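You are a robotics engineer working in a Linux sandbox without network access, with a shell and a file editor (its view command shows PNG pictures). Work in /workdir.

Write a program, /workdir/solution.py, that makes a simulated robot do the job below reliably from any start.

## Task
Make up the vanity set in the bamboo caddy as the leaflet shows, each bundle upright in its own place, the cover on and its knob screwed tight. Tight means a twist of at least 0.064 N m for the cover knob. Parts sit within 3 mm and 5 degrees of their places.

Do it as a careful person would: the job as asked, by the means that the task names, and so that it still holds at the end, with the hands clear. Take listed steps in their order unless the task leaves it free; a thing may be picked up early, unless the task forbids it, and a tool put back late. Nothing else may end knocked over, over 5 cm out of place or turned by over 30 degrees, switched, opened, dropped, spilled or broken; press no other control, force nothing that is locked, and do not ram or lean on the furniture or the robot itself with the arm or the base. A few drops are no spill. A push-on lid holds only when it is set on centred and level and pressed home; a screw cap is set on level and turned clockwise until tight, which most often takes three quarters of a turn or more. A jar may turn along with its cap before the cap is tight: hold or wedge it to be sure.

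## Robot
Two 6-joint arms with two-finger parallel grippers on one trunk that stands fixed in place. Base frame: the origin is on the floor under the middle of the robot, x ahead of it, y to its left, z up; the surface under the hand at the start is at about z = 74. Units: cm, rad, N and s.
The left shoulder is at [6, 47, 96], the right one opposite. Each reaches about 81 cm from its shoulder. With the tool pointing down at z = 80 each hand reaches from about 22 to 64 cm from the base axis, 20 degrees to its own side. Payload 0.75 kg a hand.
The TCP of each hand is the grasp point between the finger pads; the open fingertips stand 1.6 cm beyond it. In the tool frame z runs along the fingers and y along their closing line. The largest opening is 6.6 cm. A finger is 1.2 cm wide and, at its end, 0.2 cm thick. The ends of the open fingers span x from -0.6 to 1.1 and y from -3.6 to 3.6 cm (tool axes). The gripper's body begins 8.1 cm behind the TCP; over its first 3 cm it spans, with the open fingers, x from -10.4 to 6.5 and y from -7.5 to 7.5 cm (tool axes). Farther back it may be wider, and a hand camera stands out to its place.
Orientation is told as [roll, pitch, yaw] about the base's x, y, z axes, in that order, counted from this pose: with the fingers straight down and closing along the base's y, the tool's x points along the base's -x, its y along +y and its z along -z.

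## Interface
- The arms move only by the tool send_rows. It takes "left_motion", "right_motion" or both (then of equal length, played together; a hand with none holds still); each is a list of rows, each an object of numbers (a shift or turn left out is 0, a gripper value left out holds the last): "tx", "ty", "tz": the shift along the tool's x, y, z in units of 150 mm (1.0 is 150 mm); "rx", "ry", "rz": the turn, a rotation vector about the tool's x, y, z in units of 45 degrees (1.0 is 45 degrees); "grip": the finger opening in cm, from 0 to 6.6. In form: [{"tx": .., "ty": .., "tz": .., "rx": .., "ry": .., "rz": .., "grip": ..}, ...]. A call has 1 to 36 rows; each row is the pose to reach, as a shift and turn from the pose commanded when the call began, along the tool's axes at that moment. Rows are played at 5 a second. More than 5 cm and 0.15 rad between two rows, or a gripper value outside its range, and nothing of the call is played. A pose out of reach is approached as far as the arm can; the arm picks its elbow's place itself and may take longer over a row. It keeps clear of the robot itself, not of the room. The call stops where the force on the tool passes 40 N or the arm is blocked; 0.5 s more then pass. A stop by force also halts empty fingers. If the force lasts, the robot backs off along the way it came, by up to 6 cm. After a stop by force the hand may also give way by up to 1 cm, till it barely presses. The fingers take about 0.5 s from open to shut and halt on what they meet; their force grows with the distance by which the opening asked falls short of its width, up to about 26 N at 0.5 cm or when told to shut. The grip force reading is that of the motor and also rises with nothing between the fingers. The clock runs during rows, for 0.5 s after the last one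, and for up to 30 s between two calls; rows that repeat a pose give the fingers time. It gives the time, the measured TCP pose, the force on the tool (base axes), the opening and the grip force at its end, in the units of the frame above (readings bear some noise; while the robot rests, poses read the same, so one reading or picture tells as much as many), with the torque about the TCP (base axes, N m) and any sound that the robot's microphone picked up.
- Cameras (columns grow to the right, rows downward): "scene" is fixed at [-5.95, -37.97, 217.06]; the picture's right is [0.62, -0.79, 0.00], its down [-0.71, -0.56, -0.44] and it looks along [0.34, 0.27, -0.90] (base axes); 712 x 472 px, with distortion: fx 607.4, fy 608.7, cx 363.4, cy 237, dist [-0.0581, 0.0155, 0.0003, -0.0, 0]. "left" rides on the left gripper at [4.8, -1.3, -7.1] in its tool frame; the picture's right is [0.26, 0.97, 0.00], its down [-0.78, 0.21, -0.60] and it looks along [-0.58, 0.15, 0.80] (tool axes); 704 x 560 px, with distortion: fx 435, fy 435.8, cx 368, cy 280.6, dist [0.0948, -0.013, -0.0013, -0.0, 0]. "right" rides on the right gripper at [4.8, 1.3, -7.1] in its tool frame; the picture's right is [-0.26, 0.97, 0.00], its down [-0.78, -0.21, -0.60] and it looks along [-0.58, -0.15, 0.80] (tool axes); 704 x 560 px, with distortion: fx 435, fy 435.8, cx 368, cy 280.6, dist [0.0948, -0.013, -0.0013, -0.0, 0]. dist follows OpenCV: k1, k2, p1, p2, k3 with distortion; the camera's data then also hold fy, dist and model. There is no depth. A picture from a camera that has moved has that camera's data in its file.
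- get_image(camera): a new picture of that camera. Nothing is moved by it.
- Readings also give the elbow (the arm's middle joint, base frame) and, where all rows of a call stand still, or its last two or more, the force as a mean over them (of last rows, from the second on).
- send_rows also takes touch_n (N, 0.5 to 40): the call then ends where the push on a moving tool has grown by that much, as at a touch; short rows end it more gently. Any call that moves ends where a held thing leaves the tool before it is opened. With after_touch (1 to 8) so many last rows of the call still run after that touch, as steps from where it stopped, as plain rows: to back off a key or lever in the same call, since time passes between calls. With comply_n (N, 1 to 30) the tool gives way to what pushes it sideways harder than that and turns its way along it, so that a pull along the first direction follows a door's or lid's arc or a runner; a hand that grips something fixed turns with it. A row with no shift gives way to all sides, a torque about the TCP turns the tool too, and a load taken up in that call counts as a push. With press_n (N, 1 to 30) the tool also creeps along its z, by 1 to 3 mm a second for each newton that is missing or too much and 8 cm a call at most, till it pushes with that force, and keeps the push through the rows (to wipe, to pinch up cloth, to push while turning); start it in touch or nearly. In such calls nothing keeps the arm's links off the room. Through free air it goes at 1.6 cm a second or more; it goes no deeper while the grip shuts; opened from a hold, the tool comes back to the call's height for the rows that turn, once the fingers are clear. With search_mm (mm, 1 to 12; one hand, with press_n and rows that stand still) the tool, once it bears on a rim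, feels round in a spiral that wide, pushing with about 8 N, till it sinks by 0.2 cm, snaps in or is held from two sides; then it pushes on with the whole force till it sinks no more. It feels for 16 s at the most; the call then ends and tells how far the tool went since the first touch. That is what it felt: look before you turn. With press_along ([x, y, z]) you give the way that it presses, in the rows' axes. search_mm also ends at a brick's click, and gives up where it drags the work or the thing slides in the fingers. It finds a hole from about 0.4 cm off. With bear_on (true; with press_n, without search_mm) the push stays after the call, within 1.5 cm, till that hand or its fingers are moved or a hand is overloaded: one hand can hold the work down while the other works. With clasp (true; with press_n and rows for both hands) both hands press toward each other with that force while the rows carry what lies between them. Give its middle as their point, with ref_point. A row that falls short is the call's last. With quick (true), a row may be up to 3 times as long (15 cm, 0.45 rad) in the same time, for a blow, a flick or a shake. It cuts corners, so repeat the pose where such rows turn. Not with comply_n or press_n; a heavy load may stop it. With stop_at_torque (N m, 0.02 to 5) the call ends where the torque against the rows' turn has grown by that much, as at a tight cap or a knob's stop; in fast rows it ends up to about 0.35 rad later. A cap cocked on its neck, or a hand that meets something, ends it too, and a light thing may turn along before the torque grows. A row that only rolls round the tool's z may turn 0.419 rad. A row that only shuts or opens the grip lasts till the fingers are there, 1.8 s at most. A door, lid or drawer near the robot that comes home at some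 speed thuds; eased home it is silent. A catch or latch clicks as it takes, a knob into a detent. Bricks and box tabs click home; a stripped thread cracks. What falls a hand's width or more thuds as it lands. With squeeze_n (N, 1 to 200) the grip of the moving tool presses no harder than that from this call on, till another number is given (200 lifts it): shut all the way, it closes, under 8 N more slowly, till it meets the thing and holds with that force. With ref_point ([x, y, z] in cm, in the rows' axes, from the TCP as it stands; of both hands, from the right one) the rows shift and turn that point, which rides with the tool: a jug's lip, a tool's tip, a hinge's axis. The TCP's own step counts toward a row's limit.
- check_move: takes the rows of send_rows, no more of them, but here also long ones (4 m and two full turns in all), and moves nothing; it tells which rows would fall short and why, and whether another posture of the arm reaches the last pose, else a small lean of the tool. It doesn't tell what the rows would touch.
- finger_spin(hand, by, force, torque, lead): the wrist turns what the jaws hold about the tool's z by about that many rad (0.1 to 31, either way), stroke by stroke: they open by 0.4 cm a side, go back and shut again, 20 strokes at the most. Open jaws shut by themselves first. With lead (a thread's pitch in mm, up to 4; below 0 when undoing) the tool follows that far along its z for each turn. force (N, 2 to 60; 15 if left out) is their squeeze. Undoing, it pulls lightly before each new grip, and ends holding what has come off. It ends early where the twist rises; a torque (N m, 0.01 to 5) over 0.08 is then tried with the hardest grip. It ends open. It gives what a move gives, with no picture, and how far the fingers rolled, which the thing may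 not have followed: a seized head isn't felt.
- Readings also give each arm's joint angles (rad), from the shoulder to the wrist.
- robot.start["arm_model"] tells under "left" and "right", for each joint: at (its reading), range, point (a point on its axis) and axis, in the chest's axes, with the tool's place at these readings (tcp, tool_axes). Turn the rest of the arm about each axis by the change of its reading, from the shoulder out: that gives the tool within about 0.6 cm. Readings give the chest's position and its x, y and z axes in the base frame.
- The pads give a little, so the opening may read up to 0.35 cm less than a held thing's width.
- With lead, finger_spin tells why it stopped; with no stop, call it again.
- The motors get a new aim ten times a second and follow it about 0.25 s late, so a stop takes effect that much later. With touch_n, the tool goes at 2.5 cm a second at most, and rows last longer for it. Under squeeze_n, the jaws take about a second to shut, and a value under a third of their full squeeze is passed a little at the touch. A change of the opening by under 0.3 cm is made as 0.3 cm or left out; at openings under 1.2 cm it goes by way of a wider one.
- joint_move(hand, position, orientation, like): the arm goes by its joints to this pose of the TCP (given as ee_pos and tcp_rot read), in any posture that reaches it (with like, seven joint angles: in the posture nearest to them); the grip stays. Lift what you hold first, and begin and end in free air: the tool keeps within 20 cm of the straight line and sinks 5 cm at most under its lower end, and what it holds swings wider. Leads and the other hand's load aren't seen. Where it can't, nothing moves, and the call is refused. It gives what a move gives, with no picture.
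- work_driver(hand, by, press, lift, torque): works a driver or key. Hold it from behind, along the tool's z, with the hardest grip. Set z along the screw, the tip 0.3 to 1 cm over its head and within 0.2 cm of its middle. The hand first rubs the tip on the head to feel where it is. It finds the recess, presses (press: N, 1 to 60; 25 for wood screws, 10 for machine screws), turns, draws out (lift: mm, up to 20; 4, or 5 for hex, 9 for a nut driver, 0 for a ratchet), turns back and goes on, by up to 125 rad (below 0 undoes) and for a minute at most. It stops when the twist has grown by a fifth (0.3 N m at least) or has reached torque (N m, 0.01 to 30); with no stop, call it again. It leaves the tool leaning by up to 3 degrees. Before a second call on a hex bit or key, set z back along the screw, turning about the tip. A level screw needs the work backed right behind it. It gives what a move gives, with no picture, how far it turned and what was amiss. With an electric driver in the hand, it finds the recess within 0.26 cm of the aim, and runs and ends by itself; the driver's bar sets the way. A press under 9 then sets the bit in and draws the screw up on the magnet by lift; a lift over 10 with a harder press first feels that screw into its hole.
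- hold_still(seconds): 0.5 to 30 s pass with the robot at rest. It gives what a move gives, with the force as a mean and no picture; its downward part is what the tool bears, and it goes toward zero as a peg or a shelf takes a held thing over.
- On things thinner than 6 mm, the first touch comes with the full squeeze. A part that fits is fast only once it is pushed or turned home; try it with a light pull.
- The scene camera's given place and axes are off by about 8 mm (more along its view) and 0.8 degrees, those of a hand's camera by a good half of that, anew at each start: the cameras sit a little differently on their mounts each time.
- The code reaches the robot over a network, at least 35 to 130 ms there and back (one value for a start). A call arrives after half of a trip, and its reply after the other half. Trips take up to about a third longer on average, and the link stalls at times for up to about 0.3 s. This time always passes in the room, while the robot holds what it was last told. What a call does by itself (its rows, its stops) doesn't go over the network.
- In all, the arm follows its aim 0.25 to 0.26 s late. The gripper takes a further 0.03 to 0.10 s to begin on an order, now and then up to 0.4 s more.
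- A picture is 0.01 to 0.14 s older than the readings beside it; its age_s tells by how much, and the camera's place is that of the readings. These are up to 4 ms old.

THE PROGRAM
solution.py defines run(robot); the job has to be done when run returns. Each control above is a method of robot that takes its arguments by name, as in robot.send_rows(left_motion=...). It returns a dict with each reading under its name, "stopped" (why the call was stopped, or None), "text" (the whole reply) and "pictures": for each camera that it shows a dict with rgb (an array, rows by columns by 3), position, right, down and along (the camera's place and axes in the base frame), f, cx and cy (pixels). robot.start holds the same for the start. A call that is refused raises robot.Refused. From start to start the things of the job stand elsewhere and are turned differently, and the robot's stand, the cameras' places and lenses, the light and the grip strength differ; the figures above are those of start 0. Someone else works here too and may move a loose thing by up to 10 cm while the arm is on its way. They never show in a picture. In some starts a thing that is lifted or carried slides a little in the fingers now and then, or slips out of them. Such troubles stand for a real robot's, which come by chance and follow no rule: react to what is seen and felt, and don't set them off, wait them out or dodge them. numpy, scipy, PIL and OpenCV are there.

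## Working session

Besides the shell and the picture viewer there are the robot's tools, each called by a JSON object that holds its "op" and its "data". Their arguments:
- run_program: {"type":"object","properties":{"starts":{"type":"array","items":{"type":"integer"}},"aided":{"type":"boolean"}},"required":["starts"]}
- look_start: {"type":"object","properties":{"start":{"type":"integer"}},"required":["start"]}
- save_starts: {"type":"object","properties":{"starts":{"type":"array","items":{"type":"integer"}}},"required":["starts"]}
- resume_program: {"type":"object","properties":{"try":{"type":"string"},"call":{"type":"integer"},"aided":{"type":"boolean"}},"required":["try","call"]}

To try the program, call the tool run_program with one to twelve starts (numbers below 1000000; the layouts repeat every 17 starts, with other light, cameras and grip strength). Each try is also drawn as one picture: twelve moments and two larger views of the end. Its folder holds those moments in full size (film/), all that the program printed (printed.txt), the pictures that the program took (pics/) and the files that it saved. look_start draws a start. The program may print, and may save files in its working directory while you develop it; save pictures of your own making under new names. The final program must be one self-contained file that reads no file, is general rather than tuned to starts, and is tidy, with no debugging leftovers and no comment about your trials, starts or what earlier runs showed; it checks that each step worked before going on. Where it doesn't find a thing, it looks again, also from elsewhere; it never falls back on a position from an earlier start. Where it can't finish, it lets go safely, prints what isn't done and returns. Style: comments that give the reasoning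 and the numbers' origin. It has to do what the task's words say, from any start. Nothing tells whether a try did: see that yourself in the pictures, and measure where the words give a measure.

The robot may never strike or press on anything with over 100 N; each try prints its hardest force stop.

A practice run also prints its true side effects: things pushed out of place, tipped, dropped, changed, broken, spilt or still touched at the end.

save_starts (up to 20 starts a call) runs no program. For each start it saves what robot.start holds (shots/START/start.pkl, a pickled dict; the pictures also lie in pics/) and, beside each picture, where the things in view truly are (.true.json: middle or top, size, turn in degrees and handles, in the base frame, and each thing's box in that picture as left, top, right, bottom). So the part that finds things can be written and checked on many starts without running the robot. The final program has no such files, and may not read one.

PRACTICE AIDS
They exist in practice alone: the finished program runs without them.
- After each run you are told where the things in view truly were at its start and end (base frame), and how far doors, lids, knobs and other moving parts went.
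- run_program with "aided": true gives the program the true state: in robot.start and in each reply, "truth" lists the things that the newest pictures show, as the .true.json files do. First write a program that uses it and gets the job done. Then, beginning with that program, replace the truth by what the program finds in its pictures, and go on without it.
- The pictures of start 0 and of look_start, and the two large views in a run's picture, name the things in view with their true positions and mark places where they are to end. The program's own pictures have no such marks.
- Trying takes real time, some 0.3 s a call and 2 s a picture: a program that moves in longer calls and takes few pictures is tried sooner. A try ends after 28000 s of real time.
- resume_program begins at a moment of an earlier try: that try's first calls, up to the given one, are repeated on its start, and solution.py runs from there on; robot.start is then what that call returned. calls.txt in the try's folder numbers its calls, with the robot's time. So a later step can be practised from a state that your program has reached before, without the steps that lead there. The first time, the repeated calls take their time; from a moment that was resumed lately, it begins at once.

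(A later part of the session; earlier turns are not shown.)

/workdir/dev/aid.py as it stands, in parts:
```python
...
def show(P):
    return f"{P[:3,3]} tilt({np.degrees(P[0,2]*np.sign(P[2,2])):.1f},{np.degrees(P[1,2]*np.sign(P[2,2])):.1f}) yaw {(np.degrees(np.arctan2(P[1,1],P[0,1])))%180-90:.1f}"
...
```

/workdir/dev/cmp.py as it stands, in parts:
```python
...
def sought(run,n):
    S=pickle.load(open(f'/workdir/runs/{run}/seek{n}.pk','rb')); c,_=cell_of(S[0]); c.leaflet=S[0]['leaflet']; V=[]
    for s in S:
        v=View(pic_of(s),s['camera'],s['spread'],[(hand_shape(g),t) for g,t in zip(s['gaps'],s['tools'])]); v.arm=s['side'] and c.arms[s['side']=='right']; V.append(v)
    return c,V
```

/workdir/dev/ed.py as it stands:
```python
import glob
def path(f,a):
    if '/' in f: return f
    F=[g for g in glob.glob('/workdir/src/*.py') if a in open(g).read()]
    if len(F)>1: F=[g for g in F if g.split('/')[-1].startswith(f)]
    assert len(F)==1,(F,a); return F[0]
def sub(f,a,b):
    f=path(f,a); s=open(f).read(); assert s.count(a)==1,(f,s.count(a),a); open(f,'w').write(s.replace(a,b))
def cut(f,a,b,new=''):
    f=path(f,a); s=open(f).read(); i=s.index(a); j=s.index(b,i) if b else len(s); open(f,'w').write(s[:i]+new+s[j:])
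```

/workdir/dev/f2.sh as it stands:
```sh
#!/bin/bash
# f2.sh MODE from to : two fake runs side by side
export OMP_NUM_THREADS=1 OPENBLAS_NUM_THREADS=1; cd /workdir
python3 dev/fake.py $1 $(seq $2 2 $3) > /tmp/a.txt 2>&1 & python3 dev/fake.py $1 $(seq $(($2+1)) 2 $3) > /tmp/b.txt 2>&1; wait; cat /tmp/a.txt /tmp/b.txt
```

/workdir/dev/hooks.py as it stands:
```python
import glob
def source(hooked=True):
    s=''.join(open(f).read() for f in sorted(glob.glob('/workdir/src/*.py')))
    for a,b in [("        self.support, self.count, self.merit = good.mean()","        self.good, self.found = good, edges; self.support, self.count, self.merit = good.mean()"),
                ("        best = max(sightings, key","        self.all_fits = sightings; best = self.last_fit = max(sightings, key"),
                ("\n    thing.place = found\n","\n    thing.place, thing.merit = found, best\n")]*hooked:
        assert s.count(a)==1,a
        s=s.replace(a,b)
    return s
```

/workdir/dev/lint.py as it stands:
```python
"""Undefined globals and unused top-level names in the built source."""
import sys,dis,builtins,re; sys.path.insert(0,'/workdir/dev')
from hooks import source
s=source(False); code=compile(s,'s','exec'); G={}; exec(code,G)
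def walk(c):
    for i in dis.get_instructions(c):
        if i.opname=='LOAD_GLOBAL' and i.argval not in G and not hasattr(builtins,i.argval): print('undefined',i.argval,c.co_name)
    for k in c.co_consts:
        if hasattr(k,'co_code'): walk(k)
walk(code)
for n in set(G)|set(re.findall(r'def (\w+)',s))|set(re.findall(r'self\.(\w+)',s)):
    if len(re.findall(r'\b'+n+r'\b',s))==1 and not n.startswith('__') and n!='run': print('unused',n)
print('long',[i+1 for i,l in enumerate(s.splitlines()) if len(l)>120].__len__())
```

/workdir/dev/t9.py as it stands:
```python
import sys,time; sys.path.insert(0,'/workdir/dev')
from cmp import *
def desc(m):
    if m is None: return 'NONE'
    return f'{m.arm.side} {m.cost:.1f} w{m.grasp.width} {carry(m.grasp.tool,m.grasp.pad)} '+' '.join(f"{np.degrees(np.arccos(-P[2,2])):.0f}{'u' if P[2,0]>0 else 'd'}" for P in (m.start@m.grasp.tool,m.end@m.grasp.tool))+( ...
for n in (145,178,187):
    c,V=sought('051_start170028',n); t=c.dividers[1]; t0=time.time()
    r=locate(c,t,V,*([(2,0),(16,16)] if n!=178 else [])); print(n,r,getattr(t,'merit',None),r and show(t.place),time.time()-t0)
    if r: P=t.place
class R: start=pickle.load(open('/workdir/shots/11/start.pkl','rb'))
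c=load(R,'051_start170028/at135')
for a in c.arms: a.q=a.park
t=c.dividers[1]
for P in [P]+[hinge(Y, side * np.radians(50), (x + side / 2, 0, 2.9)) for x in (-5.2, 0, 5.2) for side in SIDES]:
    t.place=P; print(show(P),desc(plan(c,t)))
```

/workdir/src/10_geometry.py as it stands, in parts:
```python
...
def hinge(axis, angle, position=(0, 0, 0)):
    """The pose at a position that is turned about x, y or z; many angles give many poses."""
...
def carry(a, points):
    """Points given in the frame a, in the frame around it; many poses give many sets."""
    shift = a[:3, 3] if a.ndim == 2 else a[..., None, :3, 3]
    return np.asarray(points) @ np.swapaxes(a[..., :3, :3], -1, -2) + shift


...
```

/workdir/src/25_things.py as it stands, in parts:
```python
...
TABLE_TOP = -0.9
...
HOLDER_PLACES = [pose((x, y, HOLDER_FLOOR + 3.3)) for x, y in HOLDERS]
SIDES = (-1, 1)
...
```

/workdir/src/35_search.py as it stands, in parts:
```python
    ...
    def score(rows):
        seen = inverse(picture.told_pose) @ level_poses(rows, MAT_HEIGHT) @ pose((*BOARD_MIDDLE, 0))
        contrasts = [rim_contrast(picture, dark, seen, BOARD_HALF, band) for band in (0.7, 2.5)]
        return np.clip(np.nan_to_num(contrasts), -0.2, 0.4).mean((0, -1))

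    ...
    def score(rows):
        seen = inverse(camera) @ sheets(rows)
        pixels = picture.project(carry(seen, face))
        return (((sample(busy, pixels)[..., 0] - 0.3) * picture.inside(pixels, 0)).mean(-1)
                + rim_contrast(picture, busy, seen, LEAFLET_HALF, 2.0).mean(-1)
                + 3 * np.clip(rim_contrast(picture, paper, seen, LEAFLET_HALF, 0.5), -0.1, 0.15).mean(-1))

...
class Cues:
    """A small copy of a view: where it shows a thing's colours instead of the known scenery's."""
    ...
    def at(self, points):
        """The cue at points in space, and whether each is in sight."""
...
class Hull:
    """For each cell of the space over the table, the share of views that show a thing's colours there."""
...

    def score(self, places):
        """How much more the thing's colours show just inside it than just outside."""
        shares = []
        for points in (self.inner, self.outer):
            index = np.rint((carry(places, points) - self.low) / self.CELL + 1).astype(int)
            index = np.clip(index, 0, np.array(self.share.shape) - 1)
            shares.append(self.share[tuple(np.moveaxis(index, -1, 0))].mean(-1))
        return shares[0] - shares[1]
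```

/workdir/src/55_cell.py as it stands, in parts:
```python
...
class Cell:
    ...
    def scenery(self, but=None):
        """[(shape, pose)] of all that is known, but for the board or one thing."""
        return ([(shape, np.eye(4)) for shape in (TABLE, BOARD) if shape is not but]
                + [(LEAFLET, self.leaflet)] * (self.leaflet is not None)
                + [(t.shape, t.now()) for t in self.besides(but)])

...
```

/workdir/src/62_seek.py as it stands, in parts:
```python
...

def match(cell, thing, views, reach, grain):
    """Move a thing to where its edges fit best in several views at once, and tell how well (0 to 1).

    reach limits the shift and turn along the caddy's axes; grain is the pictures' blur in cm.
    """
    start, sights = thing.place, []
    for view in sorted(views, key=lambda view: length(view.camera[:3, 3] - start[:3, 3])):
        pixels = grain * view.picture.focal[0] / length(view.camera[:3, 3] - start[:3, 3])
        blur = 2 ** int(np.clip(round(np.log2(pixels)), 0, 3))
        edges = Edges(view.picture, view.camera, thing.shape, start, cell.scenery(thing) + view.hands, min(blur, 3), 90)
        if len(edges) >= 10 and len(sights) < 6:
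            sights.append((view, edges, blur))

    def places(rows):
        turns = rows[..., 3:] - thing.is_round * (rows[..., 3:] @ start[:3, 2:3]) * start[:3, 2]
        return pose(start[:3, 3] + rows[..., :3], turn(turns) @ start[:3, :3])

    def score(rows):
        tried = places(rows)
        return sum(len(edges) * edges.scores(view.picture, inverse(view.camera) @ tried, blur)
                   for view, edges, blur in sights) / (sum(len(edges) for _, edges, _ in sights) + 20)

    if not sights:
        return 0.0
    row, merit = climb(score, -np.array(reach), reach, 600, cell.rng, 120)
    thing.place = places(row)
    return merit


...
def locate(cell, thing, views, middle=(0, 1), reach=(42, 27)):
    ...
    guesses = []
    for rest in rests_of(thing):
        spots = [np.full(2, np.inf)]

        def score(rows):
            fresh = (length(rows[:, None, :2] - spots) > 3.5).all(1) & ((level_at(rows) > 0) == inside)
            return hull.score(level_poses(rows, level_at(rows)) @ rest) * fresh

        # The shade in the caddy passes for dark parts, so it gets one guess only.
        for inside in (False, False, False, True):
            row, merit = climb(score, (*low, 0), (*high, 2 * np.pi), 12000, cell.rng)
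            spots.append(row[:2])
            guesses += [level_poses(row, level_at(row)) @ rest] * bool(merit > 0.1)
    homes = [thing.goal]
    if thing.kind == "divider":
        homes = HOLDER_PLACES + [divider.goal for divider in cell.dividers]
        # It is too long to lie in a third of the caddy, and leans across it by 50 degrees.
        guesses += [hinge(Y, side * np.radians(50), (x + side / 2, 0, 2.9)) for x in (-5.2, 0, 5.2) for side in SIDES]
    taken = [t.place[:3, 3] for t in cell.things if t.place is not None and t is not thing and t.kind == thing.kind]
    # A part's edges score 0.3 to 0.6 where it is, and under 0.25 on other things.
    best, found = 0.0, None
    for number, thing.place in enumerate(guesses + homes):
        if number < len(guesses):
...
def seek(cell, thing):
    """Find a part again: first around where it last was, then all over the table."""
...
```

```bash
cd /workdir && export OMP_NUM_THREADS=1 OPENBLAS_NUM_THREADS=1 && cat > dev/t10.py <<'E'
import sys,time; sys.path.insert(0,'/workdir/dev')
from cmp import *
for n in (145,178,187,221):
    c,V=sought('051_start170028',n); t=c.dividers[1]; t.place=None
    hull = Hull(t, [Cues(view, c.scenery(t), t.shape) for view in V], (-14,-14, TABLE_TOP + 0.2), (14,14, 8.5))
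    print(n)
    for P in [hinge(Y, side * np.radians(50), (x + side / 2, 0, 2.9)) for x in (-5.2, 0, 5.2) for side in SIDES]:
        t.place=P
        match(c,t,V,(.4,.4,.4,.12,.12,.1),.15); m=match(c,t,V,(.15,.15,.15,.04,.04,.04),.05); Q=t.place
        t.place=P
        m2=match(c,t,V,(.15,.15,.15,.04,.04,.04),.05)
        print('  ',show(P),'hull %.2f %.2f merit %.2f %.2f'%(hull.score(P),hull.score(Q),m,m2),show(Q))
E
python3 dev/t10.py; sed -n 94,147p src/35_search.py
```

```text
145
   [-5.7  0.   2.9] tilt(-43.9,0.0) yaw 0.0 hull 0.38 0.28 merit 0.46 0.24 [-4.68  0.22  2.03] tilt(-45.0,-3.8) yaw 1.3
   [-4.7  0.   2.9] tilt(43.9,0.0) yaw 0.0 hull 0.24 0.22 merit 0.26 0.27 [-5.36  0.19  2.39] tilt(43.5,-5.2) yaw -5.9
   [-0.5  0.   2.9] tilt(-43.9,0.0) yaw 0.0 hull 0.28 0.16 merit 0.20 0.14 [0.03 0.21 2.6 ] tilt(-49.2,-4.4) yaw 0.8
   [0.5 0.  2.9] tilt(43.9,0.0) yaw 0.0 hull 0.28 0.23 merit 0.27 0.28 [-0.5   0.07  2.69] tilt(49.7,-2.3) yaw -1.8
   [4.7 0.  2.9] tilt(-43.9,0.0) yaw 0.0 hull 0.45 0.33 merit 0.22 0.21 [ 4.41 -0.    2.56] tilt(-46.7,1.7) yaw -9.0
   [5.7 0.  2.9] tilt(43.9,0.0) yaw 0.0 hull 0.07 0.30 merit 0.37 0.18 [4.41 0.01 2.41] tilt(49.8,-0.1) yaw -0.6
178
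   [-5.7  0.   2.9] tilt(-43.9,0.0) yaw 0.0 hull 0.28 0.29 merit 0.42 0.23 [-4.86  0.08  1.79] tilt(-43.8,-0.7) yaw 0.9
   [-4.7  0.   2.9] tilt(43.9,0.0) yaw 0.0 hull 0.09 0.06 merit 0.21 0.26 [-4.73 -0.01  2.79] tilt(49.4,-0.4) yaw 4.6
   [-0.5  0.   2.9] tilt(-43.9,0.0) yaw 0.0 hull 0.17 0.14 merit 0.16 0.12 [-0.22  0.33  2.8 ] tilt(-48.9,-8.9) yaw 8.1
   [0.5 0.  2.9] tilt(43.9,0.0) yaw 0.0 hull 0.33 0.23 merit 0.29 0.28 [-0.2   0.1   2.49] tilt(42.2,-3.3) yaw -1.7
   [4.7 0.  2.9] tilt(-43.9,0.0) yaw 0.0 hull 0.43 0.34 merit 0.32 0.23 [ 4.68 -0.04  2.82] tilt(-46.2,1.5) yaw -3.7
   [5.7 0.  2.9] tilt(43.9,0.0) yaw 0.0 hull 0.23 0.28 merit 0.37 0.27 [ 4.48 -0.08  2.37] tilt(48.8,1.9) yaw 0.3
187
   [-5.7  0.   2.9] tilt(-43.9,0.0) yaw 0.0 hull 0.30 0.12 merit 0.25 0.13 [-4.45  0.05  2.51] tilt(-46.5,-2.8) yaw 3.0
   [-4.7  0.   2.9] tilt(43.9,0.0) yaw 0.0 hull 0.07 0.20 merit 0.16 0.14 [-6.01 -0.02  1.97] tilt(41.9,1.5) yaw -5.8
   [-0.5  0.   2.9] tilt(-43.9,0.0) yaw 0.0 hull 0.12 0.17 merit 0.14 0.13 [-0.35  0.14  3.13] tilt(-54.0,-0.1) yaw -2.5
   [0.5 0.  2.9] tilt(43.9,0.0) yaw 0.0 hull 0.16 0.18 merit 0.29 0.20 [0.03 0.41 2.41] tilt(39.0,-8.2) yaw -6.0
   [4.7 0.  2.9] tilt(-43.9,0.0) yaw 0.0 hull 0.26 0.22 merit 0.40 0.36 [ 4.76 -0.03  2.98] tilt(-46.0,0.2) yaw 0.1
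   [5.7 0.  2.9] tilt(43.9,0.0) yaw 0.0 hull 0.20 0.17 merit 0.25 0.27 [ 5.17 -0.3   3.23] tilt(47.6,-0.1) yaw -0.5
221
   [-5.7  0.   2.9] tilt(-43.9,0.0) yaw 0.0 hull 0.27 0.25 merit 0.48 0.10 [-4.69  0.01  2.03] tilt(-45.0,-0.5) yaw -0.4
   [-4.7  0.   2.9] tilt(43.9,0.0) yaw 0.0 hull 0.13 0.11 merit 0.19 0.21 [-4.75 -0.01  2.59] tilt(48.5,-0.4) yaw 6.9
   [-0.5  0.   2.9] tilt(-43.9,0.0) yaw 0.0 hull 0.19 0.16 merit 0.25 0.16 [-0.04  0.01  2.69] tilt(-49.0,-1.0) yaw 0.1
   [0.5 0.  2.9] tilt(43.9,0.0) yaw 0.0 hull 0.37 0.28 merit 0.30 0.25 [-0.14  0.11  2.35] tilt(41.4,-2.0) yaw -1.4
   [4.7 0.  2.9] tilt(-43.9,0.0) yaw 0.0 hull 0.44 0.30 merit 0.28 0.28 [4.78 0.04 2.97] tilt(-48.1,-1.7) yaw -1.1
   [5.7 0.  2.9] tilt(43.9,0.0) yaw 0.0 hull 0.19 0.20 merit 0.34 0.17 [4.6  0.01 2.07] tilt(46.5,0.8) yaw -1.4
class Cues:
    """A small copy of a view: where it shows a thing's colours instead of the known scenery's."""

    def __init__(self, view, scenery, shape):
        picture = view.picture
        self.view, self.step = view, 3 if view.arm else 2
        pixels = picture.grid(self.step)
        colour = np.log(sample(cv2.blur(picture.smooth, (self.step, self.step)), pixels) + 3)
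        rays = picture.rays(pixels).reshape(-1, 3) @ view.camera[:3, :3].T
        depth, material, normal, layers, _ = trace(scenery + view.hands, view.camera[:3, 3], rays)
        expected = np.log(shade(material, normal, layers) + 3).reshape(colour.shape)
        material = material.reshape(colour.shape[:2])
        self.depth = np.float32(np.where(material == MATERIAL["robot"], 0, depth.reshape(material.shape)))
        # The mat sets the white balance. The table's and the paper's own tints are taken as they show.
        hits = (view.camera[:3, 3] + rays * depth[:, None]).reshape(colour.shape)
        near = (np.abs(hits[..., 0]) < 42) & (np.abs(hits[..., 1] - 15) < 29)
        grounds = [material == MATERIAL[name] for name in ("mat", "table", "paper")]
        for number, ground in enumerate(g for g in grounds if (g & near).sum() > 150):
            cast = np.median((colour - expected)[ground & near], 0)
            if number:
                expected[ground] += cast
            else:
                colour = colour - cast
        rest = colour - expected
        kinds = {solid.material for solid in shape.solids}
        if MATERIAL["clear"] in kinds:
            # Clear plastic lightens the mat by about a quarter, and tints light things green by 6 %.
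            lighter, greener = rest.mean(-1) / 0.25, (rest[..., 1] - rest[..., 0]) / 0.06
            pale = (material == MATERIAL["table"]) | (material == MATERIAL["paper"])
            cue = np.where(pale, greener, lighter * (material == MATERIAL["mat"])) * (hue_gap(rest) < 0.12)
            self.depth[~pale & (material != MATERIAL["mat"])] = 0
        else:
            fore = np.min([oddness(colour - np.log(PALETTE[kind] + 3), 0.09, 0.6, 0.35) for kind in kinds], 0)
            cue = (np.minimum(oddness(rest, 0.05, 0.25, 0.2), 3) - fore) / 1.5
        self.cue = np.float32(np.clip(cue, 0, 1))

    def at(self, points):
        """The cue at points in space, and whether each is in sight."""
        local = carry(np.float32(inverse(self.view.camera)), points)
        pixels = self.view.picture.project(local)
        cue, depth = sample(np.dstack([self.cue, self.depth]), pixels / self.step).T
        seen = self.view.picture.inside(pixels, 0) & (local[:, 2] > 5) & (length(local) < depth)
        return cue * seen, seen


def hue_gap(difference):
    return length(difference - difference.mean(-1, keepdims=True))


def oddness(difference, hue, darker, lighter):
    """How far a difference of log colours lies beyond what tint, shade and light explain."""
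    light = difference.mean(-1)
    return np.hypot(hue_gap(difference) / hue, np.maximum(np.maximum(-darker - light, light - lighter), 0) / 0.1)
```

```bash
cd /workdir && for f in runs/04[0-7]*/printed.txt runs/05*/printed.txt; do grep -H "slipped\|missed\|not where\|not seen" $f | uniq -c; done | cut -c1-140; ls -d runs/04[0-7]* runs/05* | wc -l
```

```text
      1 runs/043_start80/printed.txt:the pad stack is not where it was
      1 runs/043_start84/printed.txt:the knob is not where it was
      1 runs/045_start170004/printed.txt:the cover is not where it was
      2 runs/045_start170004/printed.txt:the fingers missed the cover
      1 runs/045_start170004/printed.txt:the cover is not where it was
      5 runs/045_start170008/printed.txt:the cover is not where it was
      1 runs/045_start170008/printed.txt:the fingers missed the cover
      1 runs/045_start170008/printed.txt:the cover is not where it was
      1 runs/045_start170009/printed.txt:the pad stack is not where it was
      1 runs/045_start170010/printed.txt:the pad stack is not where it was
      1 runs/050_start170012/printed.txt:the pad stack is not where it was
      1 runs/050_start170014/printed.txt:the pad stack is not where it was
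      1 runs/051_start170028/printed.txt:the right divider is not where it was
59
```

```bash
cd /workdir && export OMP_NUM_THREADS=1 OPENBLAS_NUM_THREADS=1 && cat > dev/t10.py <<'E'
import sys,time; sys.path.insert(0,'/workdir/dev')
from cmp import *
import re
for run,ns in (('051_start170028',None),('051_start170008',(34,43))):
  for n in ns or sorted(int(re.findall(r'seek(\d+)',f)[0]) for f in glob.glob(f'/workdir/runs/{run}/seek*.pk'))[:7]:
    c,V=sought(run,n); t=c.dividers[1]; t.place=None
    cues=[Cues(view, c.scenery(t), t.shape) for view in V]
    Ps=np.array([hinge(Y, side * np.radians(50), (x + side / 2, 0, 2.9)) for x in (-5.2, 0, 5.2) for side in SIDES])
    top=np.array([(0,y,z) for y in np.linspace(-1.9,1.9,9) for z in (2.6,3.0)])
    out=[]
    for P in Ps:
        votes,voters=np.sum([q.at(carry(P,top)) for q in cues],0); s=votes/(voters+.7); out.append((s.mean(),np.percentile(s,20)))
    print(n,len(V),*np.array(out).T)
E
python3 dev/t10.py
```

```text
34 15 [0.16 0.31 0.33 0.37 0.37 0.14] [0.13 0.11 0.17 0.23 0.27 0.07]
145 5 [0.23 0.35 0.35 0.84 0.84 0.08] [0.13 0.   0.   0.84 0.81 0.05]
178 15 [0.14 0.26 0.29 0.87 0.89 0.16] [0.09 0.   0.   0.8  0.86 0.11]
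187 5 [0.36 0.19 0.24 0.77 0.75 0.23] [0.26 0.   0.   0.74 0.72 0.19]
221 15 [0.17 0.32 0.33 0.88 0.89 0.21] [0.13 0.   0.   0.84 0.86 0.17]
230 5 [0.13 0.19 0.24 0.86 0.85 0.46] [0.1  0.   0.   0.84 0.83 0.31]
262 15 [0.12 0.25 0.27 0.87 0.89 0.15] [0.08 0.   0.   0.85 0.85 0.07]
34 15 [0.08 0.32 0.31 0.27 0.31 0.23] [0.05 0.21 0.21 0.14 0.18 0.17]
43 5 [0.05 0.32 0.32 0.27 0.27 0.16] [0.   0.27 0.3  0.21 0.2  0.09]
```

```bash
cd /workdir && export OMP_NUM_THREADS=1 OPENBLAS_NUM_THREADS=1 && python3 - <<'E'
import sys; sys.path.insert(0,'dev')
from ed import *
cut('35','    def score(self, places):\n        """How much more',None,'''    def at(self, points):
        """The mean share at some points."""
        index = np.clip(np.rint((points - self.low) / self.CELL + 1).astype(int), 0, np.array(self.share.shape) - 1)
        return self.share[tuple(np.moveaxis(index, -1, 0))].mean(-1)

    def score(self, places):
        """How much more the thing's colours show just inside it than just outside."""
        return self.at(carry(places, self.inner)) - self.at(carry(places, self.outer))
''')
cut('62','    homes = [thing.goal]\n','    taken =','    homes = homes_of(cell, thing, hull)\n')
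sub('62','def match(cell','''def homes_of(cell, thing, hull):
    """The poses in which the caddy or a holder may keep a part."""
    if thing.kind != "divider":
        return [thing.goal]
    # A divider that falls into the caddy leans across a third of it, and its end shows over the rim.
    end = np.array(list(product([0], (-1.5, 0, 1.5), (2.6, 3.0))))
    fallen = [hinge(Y, side * np.radians(50), (x + side / 2, 0, 2.9)) for x in (-5.2, 0, 5.2) for side in SIDES]
    fallen = sorted((place for place in fallen if hull.at(carry(place, end)) > 0.55), key=hull.score)
    return HOLDER_PLACES + [divider.goal for divider in cell.dividers] + fallen[-1:]


def match(cell''')
E
sed -i 's/for n in (145,178,187):/for n in (145,178,187,221,230,262):/; s/if n!=178 else/if len(V)<8 else/' dev/t9.py; python3 dev/t9.py
```

```text
145 False 0.2414136526605686 False 1.3720426559448242
178 True 0.29294035209725733 [ 4.68 -0.01  2.9 ] tilt(-43.9,-0.1) yaw 0.1 3.234901189804077
187 True 0.4101136817538758 [ 4.71 -0.06  2.9 ] tilt(-43.9,0.7) yaw -0.9 1.177502155303955
221 True 0.280839694858233 [ 4.68 -0.01  2.9 ] tilt(-43.9,0.1) yaw -0.1 3.961988925933838
230 True 0.2782990185469024 [-0.03 -0.06  2.9 ] tilt(43.9,-0.1) yaw -0.2 1.4436824321746826
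262 True 0.3213468325394742 [4.71 0.   2.9 ] tilt(-43.9,-0.5) yaw 0.6 3.190067768096924
[4.71 0.   2.9 ] tilt(-43.9,-0.5) yaw 0.6 left 9.7 w4.3 [0.  0.  2.7] 20d 30u goal
[-5.7  0.   2.9] tilt(-43.9,0.0) yaw 0.0 left 9.5 w4.3 [0.  0.  2.7] 5d 45u goal
[-4.7  0.   2.9] tilt(43.9,0.0) yaw 0.0 NONE
[-0.5  0.   2.9] tilt(-43.9,0.0) yaw 0.0 NONE
[0.5 0.  2.9] tilt(43.9,0.0) yaw 0.0 right 9.8 w4.3 [0.  0.  2.7] 20u 30d goal
[4.7 0.  2.9] tilt(-43.9,0.0) yaw 0.0 left 9.7 w4.3 [0.  0.  2.7] 20d 30u goal
[5.7 0.  2.9] tilt(43.9,0.0) yaw 0.0 right 9.6 w4.3 [0.  0.  2.7] 20d 30u goal
```

```bash
cd /workdir; head -5 runs/051_start170028/calls.txt | cut -c1-150; sed -n 128,142p runs/051_start170028/calls.txt | cut -c1-150; cat dev/build.py
```

```text
1 3.5 s send_rows
2 6.7 s send_rows
3 6.8 s get_image
4 7.2 s get_image
5 10.9 s send_rows
128 250.9 s send_rows
129 252.3 s send_rows
130 253.7 s send_rows
131 258.8 s send_rows
132 262.0 s send_rows
133 262.1 s get_image
134 263.7 s send_rows
135 266.9 s send_rows
136 271.7 s send_rows
137 271.8 s get_image
138 275.5 s send_rows
139 275.6 s get_image
140 278.6 s send_rows
141 278.7 s get_image
142 284.8 s send_rows
import sys,glob
from hooks import source
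s=source(len(sys.argv)>1)
for f in sys.argv[1:]: s+='\n\n'+open(f).read()
compile(s,'solution.py','exec'); open('/workdir/solution.py','w').write(s); print(len(s.splitlines()),'lines')
```

```bash
cd /workdir && sed "1s#RESUME=None#RESUME='051_start170028/at135'#; 1s/SCREW=True/SCREW=False/" dev/trace.py > /tmp/trace.py && python3 dev/build.py dev/aid.py /tmp/trace.py
```

```text
2618 lines
```

{"op": "resume_program", "data": {"try": "051_start170028", "call": 135, "aided": true}}

```text
start 170028: the program ran to its end; ended at 906 s after 345 calls; force stops 0; side effects: none; picture: runs/052_start170028/film.png
truly, at the start (base frame, cm): divider middle [48.9, -12.0, 78.5], turned -87.0 degrees; divider middle [49.2, -18.0, 78.5], turned -87.0 degrees; pink swab bundle middle [42.2, 24.8, 78.6], turned -74.0 degrees; blue banded pad stack middle [59.9, -13.4, 78.3], turned -122.0 degrees; black swab bundle middle [30.8, -0.1, 78.6], turned 131.0 degrees; clear cover middle [55.4, 16.9, 78.3], turned -68.0 degrees; cover knob middle [45.7, -26.8, 75.3], turned 143.0 degrees; bamboo caddy middle [43.1, 2.7, 76.9], turned -87.0 degrees; vanity set kitting board middle [44.1, 2.7, 75.2], turned -87.0 degrees
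truly, at the end (base frame, cm): divider middle [43.2, 0.2, 78.8], turned -87.0 degrees; divider middle [43.1, 5.2, 78.8], turned -87.0 degrees; pink swab bundle middle [42.9, 7.8, 79.2], turned -89.0 degrees; blue banded pad stack middle [43.2, 2.7, 78.9], turned -52.0 degrees; black swab bundle middle [43.4, -2.3, 79.2], turned 64.0 degrees; clear cover middle [43.1, 2.7, 81.5], turned -87.0 degrees; cover knob middle [43.1, 2.7, 85.8], turned 93.0 degrees; bamboo caddy middle [43.1, 2.7, 76.9], turned -87.0 degrees; vanity set kitting board middle [44.1, 2.7, 75.2], turned -87.0 degrees; vanity set leaflet middle [80.4, -3.5, 87.3], turned -88.0 degrees
no arm can move the right divider as needed
no arm can move the right divider as needed
no arm can move the right divider as needed
ABORT
['pin -1,1/-89', 'blu 0,1/-52', 'bla 0,0/64']
calls 479 robot 906s real 969s cpu 45 {'send_rows': 802, 'get_image': 124}
```

```bash
cd /workdir && grep -v "^     #" runs/052_start170028/log.txt | head -70 | cut -c1-190
```

```text
== advance  #135 t267
== seek right divider #135 t267
== locate right divider #145 t289
  -> 0.32 [-4.58 -0.01  1.35] tilt(-0.2,56.4) yaw -89.8
== advance  #145 t289
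== plan right divider #145 t289
  -> NONE
== plan right divider #145 t289
  -> NONE
== plan right divider #145 t289
  -> NONE
== plan right divider #145 t289
  -> NONE
== plan right divider #145 t289
  -> NONE
!! no arm can move the right divider as needed
== recover  #145 t289
== advance  #145 t289
== seek right divider #145 t289
== locate right divider #155 t314
  -> 0.27 LOST
== locate right divider #188 t393
  -> 0.37 [4.83 0.07 3.02] tilt(-49.0,-0.5) yaw 0.7
== advance  #188 t393
== plan right divider #188 t393
  -> NONE
== plan right divider #188 t393
  -> NONE
== plan right divider #188 t393
  -> NONE
== plan right divider #188 t393
  -> NONE
!! no arm can move the right divider as needed
== recover  #188 t393
== advance  #188 t393
== seek right divider #188 t393
== locate right divider #197 t413
  -> 0.38 [4.03 1.07 1.18] tilt(57.3,1.5) yaw 1.1
== advance  #197 t413
== plan right divider #197 t413
  -> NONE
== plan right divider #197 t413
  -> NONE
== plan right divider #197 t413
  -> NONE
== plan right divider #197 t413
  -> NONE
!! no arm can move the right divider as needed
== recover  #197 t413
== advance  #197 t413
== seek right divider #197 t413
== locate right divider #207 t437
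  -> 0.24 LOST
== locate right divider #240 t520
  -> 0.38 [4.71 0.01 2.9 ] tilt(-43.9,-0.7) yaw 0.9
== advance  #240 t520
== plan right divider #240 t520
  -> left 9.7 w4.3 20d 30u goal
== take right divider #240 t520
v001 #242 right ok0 B0.8 T86/0.41 d0.12/1 [4.83 0.01 2.91] tilt(-43.9,-0.0) yaw -0.0 | true [4.71 0.05 2.9 ] tilt 130 yaw 180
v002 #244 right ok0 B0.8 T86/0.27 d0.00/0 [4.83 0.01 2.91] tilt(-43.9,-0.0) yaw -0.0 | true [4.71 0.05 2.9 ] tilt 130 yaw 180
== plan right divider #249 t541
  -> left 8.4 w4.3 19d 30u goal
== put right divider #249 t541
== insert_divider right divider #249 t541
v003 #254 right ok2 B0.7 T102/0.80 B0.7 T110/0.52 d0.38/2 [ 2.95 -0.2   8.99] tilt(-1.5,1.3) yaw 0.4 | true [2.81 0.05 9.  ] tilt 180 yaw 1
v004 #261 right ok2 B0.7 T103/0.69 B0.7 T100/0.67 d0.08/1 [ 2.49 -0.55  8.14] tilt(0.2,-12.3) yaw 0.0 | true [ 2.38 -0.43  8.2 ] tilt 167 yaw 0
WALK #267 cad1 z76.9 cover (78.3, 0)
v005 #272 right ok0 B0.7 T76/0.79 B0.6 T95/0.54 d0.11/1 [ 2.45 -0.1   5.86] tilt(-0.1,-2.5) yaw -0.1 | true [ 2.5  -0.03  5.9 ] tilt 178 yaw 0
v006 #277 right ok2 B0.7 T70/0.66 B0.7 T46/0.83 d0.10/1 [2.33 0.06 3.89] tilt(1.7,-1.4) yaw -0.6 | true [2.51 0.07 3.9 ] tilt 179 yaw 0
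```

```bash
cd /workdir && export OMP_NUM_THREADS=1 OPENBLAS_NUM_THREADS=1 && python3 - <<'E'
import sys; sys.path.insert(0,'dev')
from ed import *
sub('62','''        # The shade in the caddy passes for dark parts, so it gets one guess only.
        for inside in (False, False, False, True):''','''        # Only round parts can rest on the caddy's floor. Its shade passes for dark ones, so it gets one guess only.
        for inside in (False, False, False, thing.is_round):''')
E
python3 dev/build.py && python3 dev/lint.py; time dev/f2.sh 0 0 16
```

```text
2488 lines
long 0
0 r0,0,-0.2/30 | OK  [723s 14s]
2 l0,0,3.6/50 glide3.7 l0,0,-0.2/38 | OK  [778s 9s]
4 r0,0,3.6/35 glide3.0 r0,0,-0.2/30 | OK  [724s 8s]
6 l0,0,3.6/20 glide3.0 l0,0,-0.2/10 | OK  [752s 14s]
8 r0,0,-0.9/19 l0,0,-0.2/10 | OK  [785s 10s]
10 r0,0,-0.2/30 | OK  [734s 7s]
12 r0,0,3.6/50 glide3.7 r0,0,-0.2/30 | OK  [812s 11s]
14 l0,0,-0.9/10 l0,0,-0.2/0 | OK  [775s 17s]
16 r0,0,3.6/35 glide3.0 l0,0,-0.2/30 | OK  [753s 29s]
1 r0,0,3.6/50 glide3.7 l0,0,-0.2/30 | OK  [765s 9s]
3 l0,0,-0.2/38 | OK  [659s 5s]
5 l0,0,-0.2/30 | OK  [659s 5s]
7 r0,0,-0.2/38 | OK  [659s 5s]
9 r0,0,3.6/35 glide3.7 r0,0,-0.2/20 | OK  [812s 14s]
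11 l0,0,-0.2/10 | OK  [665s 5s]
13 r0,0,-0.2/30 | OK  [667s 5s]
15 l0,0,-0.2/20 | OK  [667s 5s]
real	1m58.923s
user	2m51.277s
sys	0m0.211s
```

```bash
cd /workdir && export OMP_NUM_THREADS=1 OPENBLAS_NUM_THREADS=1 && time dev/f2.sh m 100 133 | cut -c1-230
```

```text
100 cover->[-7.5 12.3  2.9] z1 l0,0,-0.2/20 l0,0,-0.2/20 | the cover is not where it was; OK  [709s 6s]
102 black->[15.7 -5.5  3.8] z1 r0,0,-0.2/30 | the black bundle is not where it was; OK  [754s 15s]
104 cover->[-12.1  10.9   2.9] z1 l0,0,3.6/50 l0,0,3.6/35 glide3.0 l0,0,-0.2/38 | the cover is not where it was; OK  [815s 13s]
106 black->[10.5 -8.3  3.8] z1 r0,0,3.6/35 glide3.0 r0,0,-0.2/30 | the black bundle is not where it was; OK  [763s 9s]
108 pink ->[-34.6   1.9   0.9] z0 l0,0,3.6/20 glide3.0 l0,0,-0.2/10 | the pink bundle is not where it was; OK  [770s 16s]
110 black->[ -2.1 -11.4   3.8] z1 r0,0,-0.9/19 l0,0,-0.2/10 | the black bundle is not where it was; OK  [826s 11s]
112 pink ->[-39.6 -10.2   0.9] z0 r0,0,-0.2/30 | the pink bundle is not where it was; OK  [779s 8s]
114 pink ->[ -8.9 -28.8   0.9] z0 r0,0,3.6/50 glide3.7 r0,0,-0.2/30 | the pink bundle is not where it was; OK  [859s 14s]
116 l0,0,-0.9/10 pad s->[-5.8 19.9  0.9] z0 l0,0,-0.9/0 l0,0,-0.2/0 | the pad stack is not where it was; OK  [802s 32s]
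118 pad s->[-17.9   4.9   3.4] z1 r0,0,3.6/35 glide3.0 l0,0,-0.2/30 | the pad stack is not where it was; OK  [772s 31s]
120 pad s->[-10.6  21.5   0.9] z0 | the pad stack is not where it was; no arm can move the pad stack as needed x6; Not done: pad stack, black bundle, cover, knob.  [323s 9s]
122 l0,0,-0.2/38 knob->[  9.3 -12.1   1.3] z1 | the knob is not where it was; OK  [694s 6s]
124 l0,0,-0.2/30 knob->[-22.  -23.1   0.4] z1 | the knob is not where it was; OK  [703s 6s]
126 pad s->[14.3 20.8  2.6] z1 r0,0,-0.2/38 | the pad stack is not where it was; OK  [688s 6s]
128 cover->[-5.2  8.8  2.9] z1 r0,0,3.6/35 r0,0,3.6/35 glide3.7 r0,0,0.3/30 | the cover is not where it was; OK  [866s 19s]
130 l0,0,-0.2/10 cover->[-13.7   4.    2.9] z1 l0,0,0.3/10 | the cover is not where it was; OK  [712s 6s]
132 r0,0,-0.2/30 knob->[ -2.  -17.1   0.4] z1 | the knob is not where it was; OK  [716s 7s]
101 pad s->[-12.5  20.3   2.6] z1 r0,0,3.6/35 glide3.0 l0,0,-0.2/30 | the pad stack is not where it was; OK  [774s 30s]
103 black->[-15.   -9.6   3.8] z1 r0,0,3.6/50 glide3.7 l0,0,-0.2/30 | the black bundle is not where it was; OK  [800s 11s]
105 pad s->[-20.4   7.1   3.4] z1 l0,0,-0.2/38 | the pad stack is not where it was; OK  [709s 6s]
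107 pink ->[ -3.8 -10.2   3.8] z1 l0,0,-0.2/30 | the pink bundle is not where it was; OK  [711s 6s]
109 black->[21.9 -6.4  3.8] z1 r0,0,-0.2/38 | the black bundle is not where it was; OK  [695s 6s]
111 black->[-34.4   3.7   2.8] z1 r0,0,3.6/35 glide3.7 r0,0,-0.2/20 | the black bundle is not where it was; OK  [839s 17s]
113 pad s->[21.  20.   2.6] z1 l0,0,-0.2/10 | the pad stack is not where it was; OK  [693s 6s]
115 r0,0,-0.2/30 cover->[ 7.9 12.6  2.9] z1 r0,0,-0.2/38 | the cover is not where it was; OK  [718s 6s]
117 pink ->[-18.6 -10.    3.8] z1 l0,0,-0.2/20 | the pink bundle is not where it was; OK  [693s 6s]
119 black->[ 15.  -10.5   3.8] z1 r0,0,-0.2/30 | the black bundle is not where it was; OK  [753s 15s]
121 pad s->[-25.   12.1   3.4] z1 l0,0,3.6/50 glide3.7 l0,0,-0.2/38 | the pad stack is not where it was; OK  [815s 11s]
123 pink ->[-24.3   2.    3.8] z1 r0,0,3.6/35 glide3.0 r0,0,-0.2/30 | the pink bundle is not where it was; OK  [751s 9s]
125 black->[-24.2 -10.2   3.8] z1 l0,0,3.6/20 glide3.0 l0,0,-0.2/10 | the black bundle is not where it was; OK  [782s 17s]
127 black->[-5.5 -6.6  3.8] z1 r0,0,-0.9/19 l0,0,-0.2/10 | the black bundle is not where it was; OK  [824s 11s]
129 black->[-23.5 -11.3   3.8] z1 r0,0,-0.2/30 | the black bundle is not where it was; OK  [781s 8s]
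131 black->[  6.7 -10.3   3.8] z1 r0,0,3.6/50 glide3.7 r0,0,-0.2/30 | the black bundle is not where it was; OK  [826s 12s]
133 l0,0,-0.9/10 black->[-16.  -16.3   2.8] z1 l0,0,-0.2/0 | the black bundle is not where it was; OK  [808s 19s]
real	3m35.387s
user	6m46.734s
sys	0m0.449s
```

```bash
cd /workdir && python3 dev/build.py && mkdir -p dev/bak/v053 && cp src/* dev/bak/v053/ && cp solution.py dev/bak/solution_053.py && head -40 solution.py && grep -n "open(\|pickle\|truth\|imwrite" solution.py
```

```text
2488 lines
"""Makes up the vanity set: two dividers, three bundles, the cover and its knob.

The arms' readings are off by more than the parts' clearances, so all is measured
against the board that carries the caddy. Each hand picture of the board refines
that arm's calibration, and each part is found by fitting its edges to pictures.
The next step always follows from where the parts were last seen, so a part that
is moved, slips or jams is simply found and taken again. Units: cm, rad, N.
"""

from collections import namedtuple
from contextlib import suppress
from copy import copy
from functools import lru_cache
from itertools import product

import cv2
import numpy as np
from scipy.spatial import ConvexHull
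from scipy.spatial.transform import Rotation


class Trouble(Exception):
    """A step did not go as planned; the job goes on from what is then seen."""


class Jam(Trouble):
    """A held part did not go in; it is lifted and tried again."""


# ---------------------------------------------------------------------------
# Poses. A pose is a 4x4 matrix; a twist is (shift in cm, rotation vector).
# ---------------------------------------------------------------------------

X, Y, Z = range(3)
UP = np.array([0.0, 0.0, 1.0])


def unit(v):
    v = np.asarray(v, float)
    return v / np.maximum(np.linalg.norm(v, axis=-1, keepdims=True), 1e-12)
```

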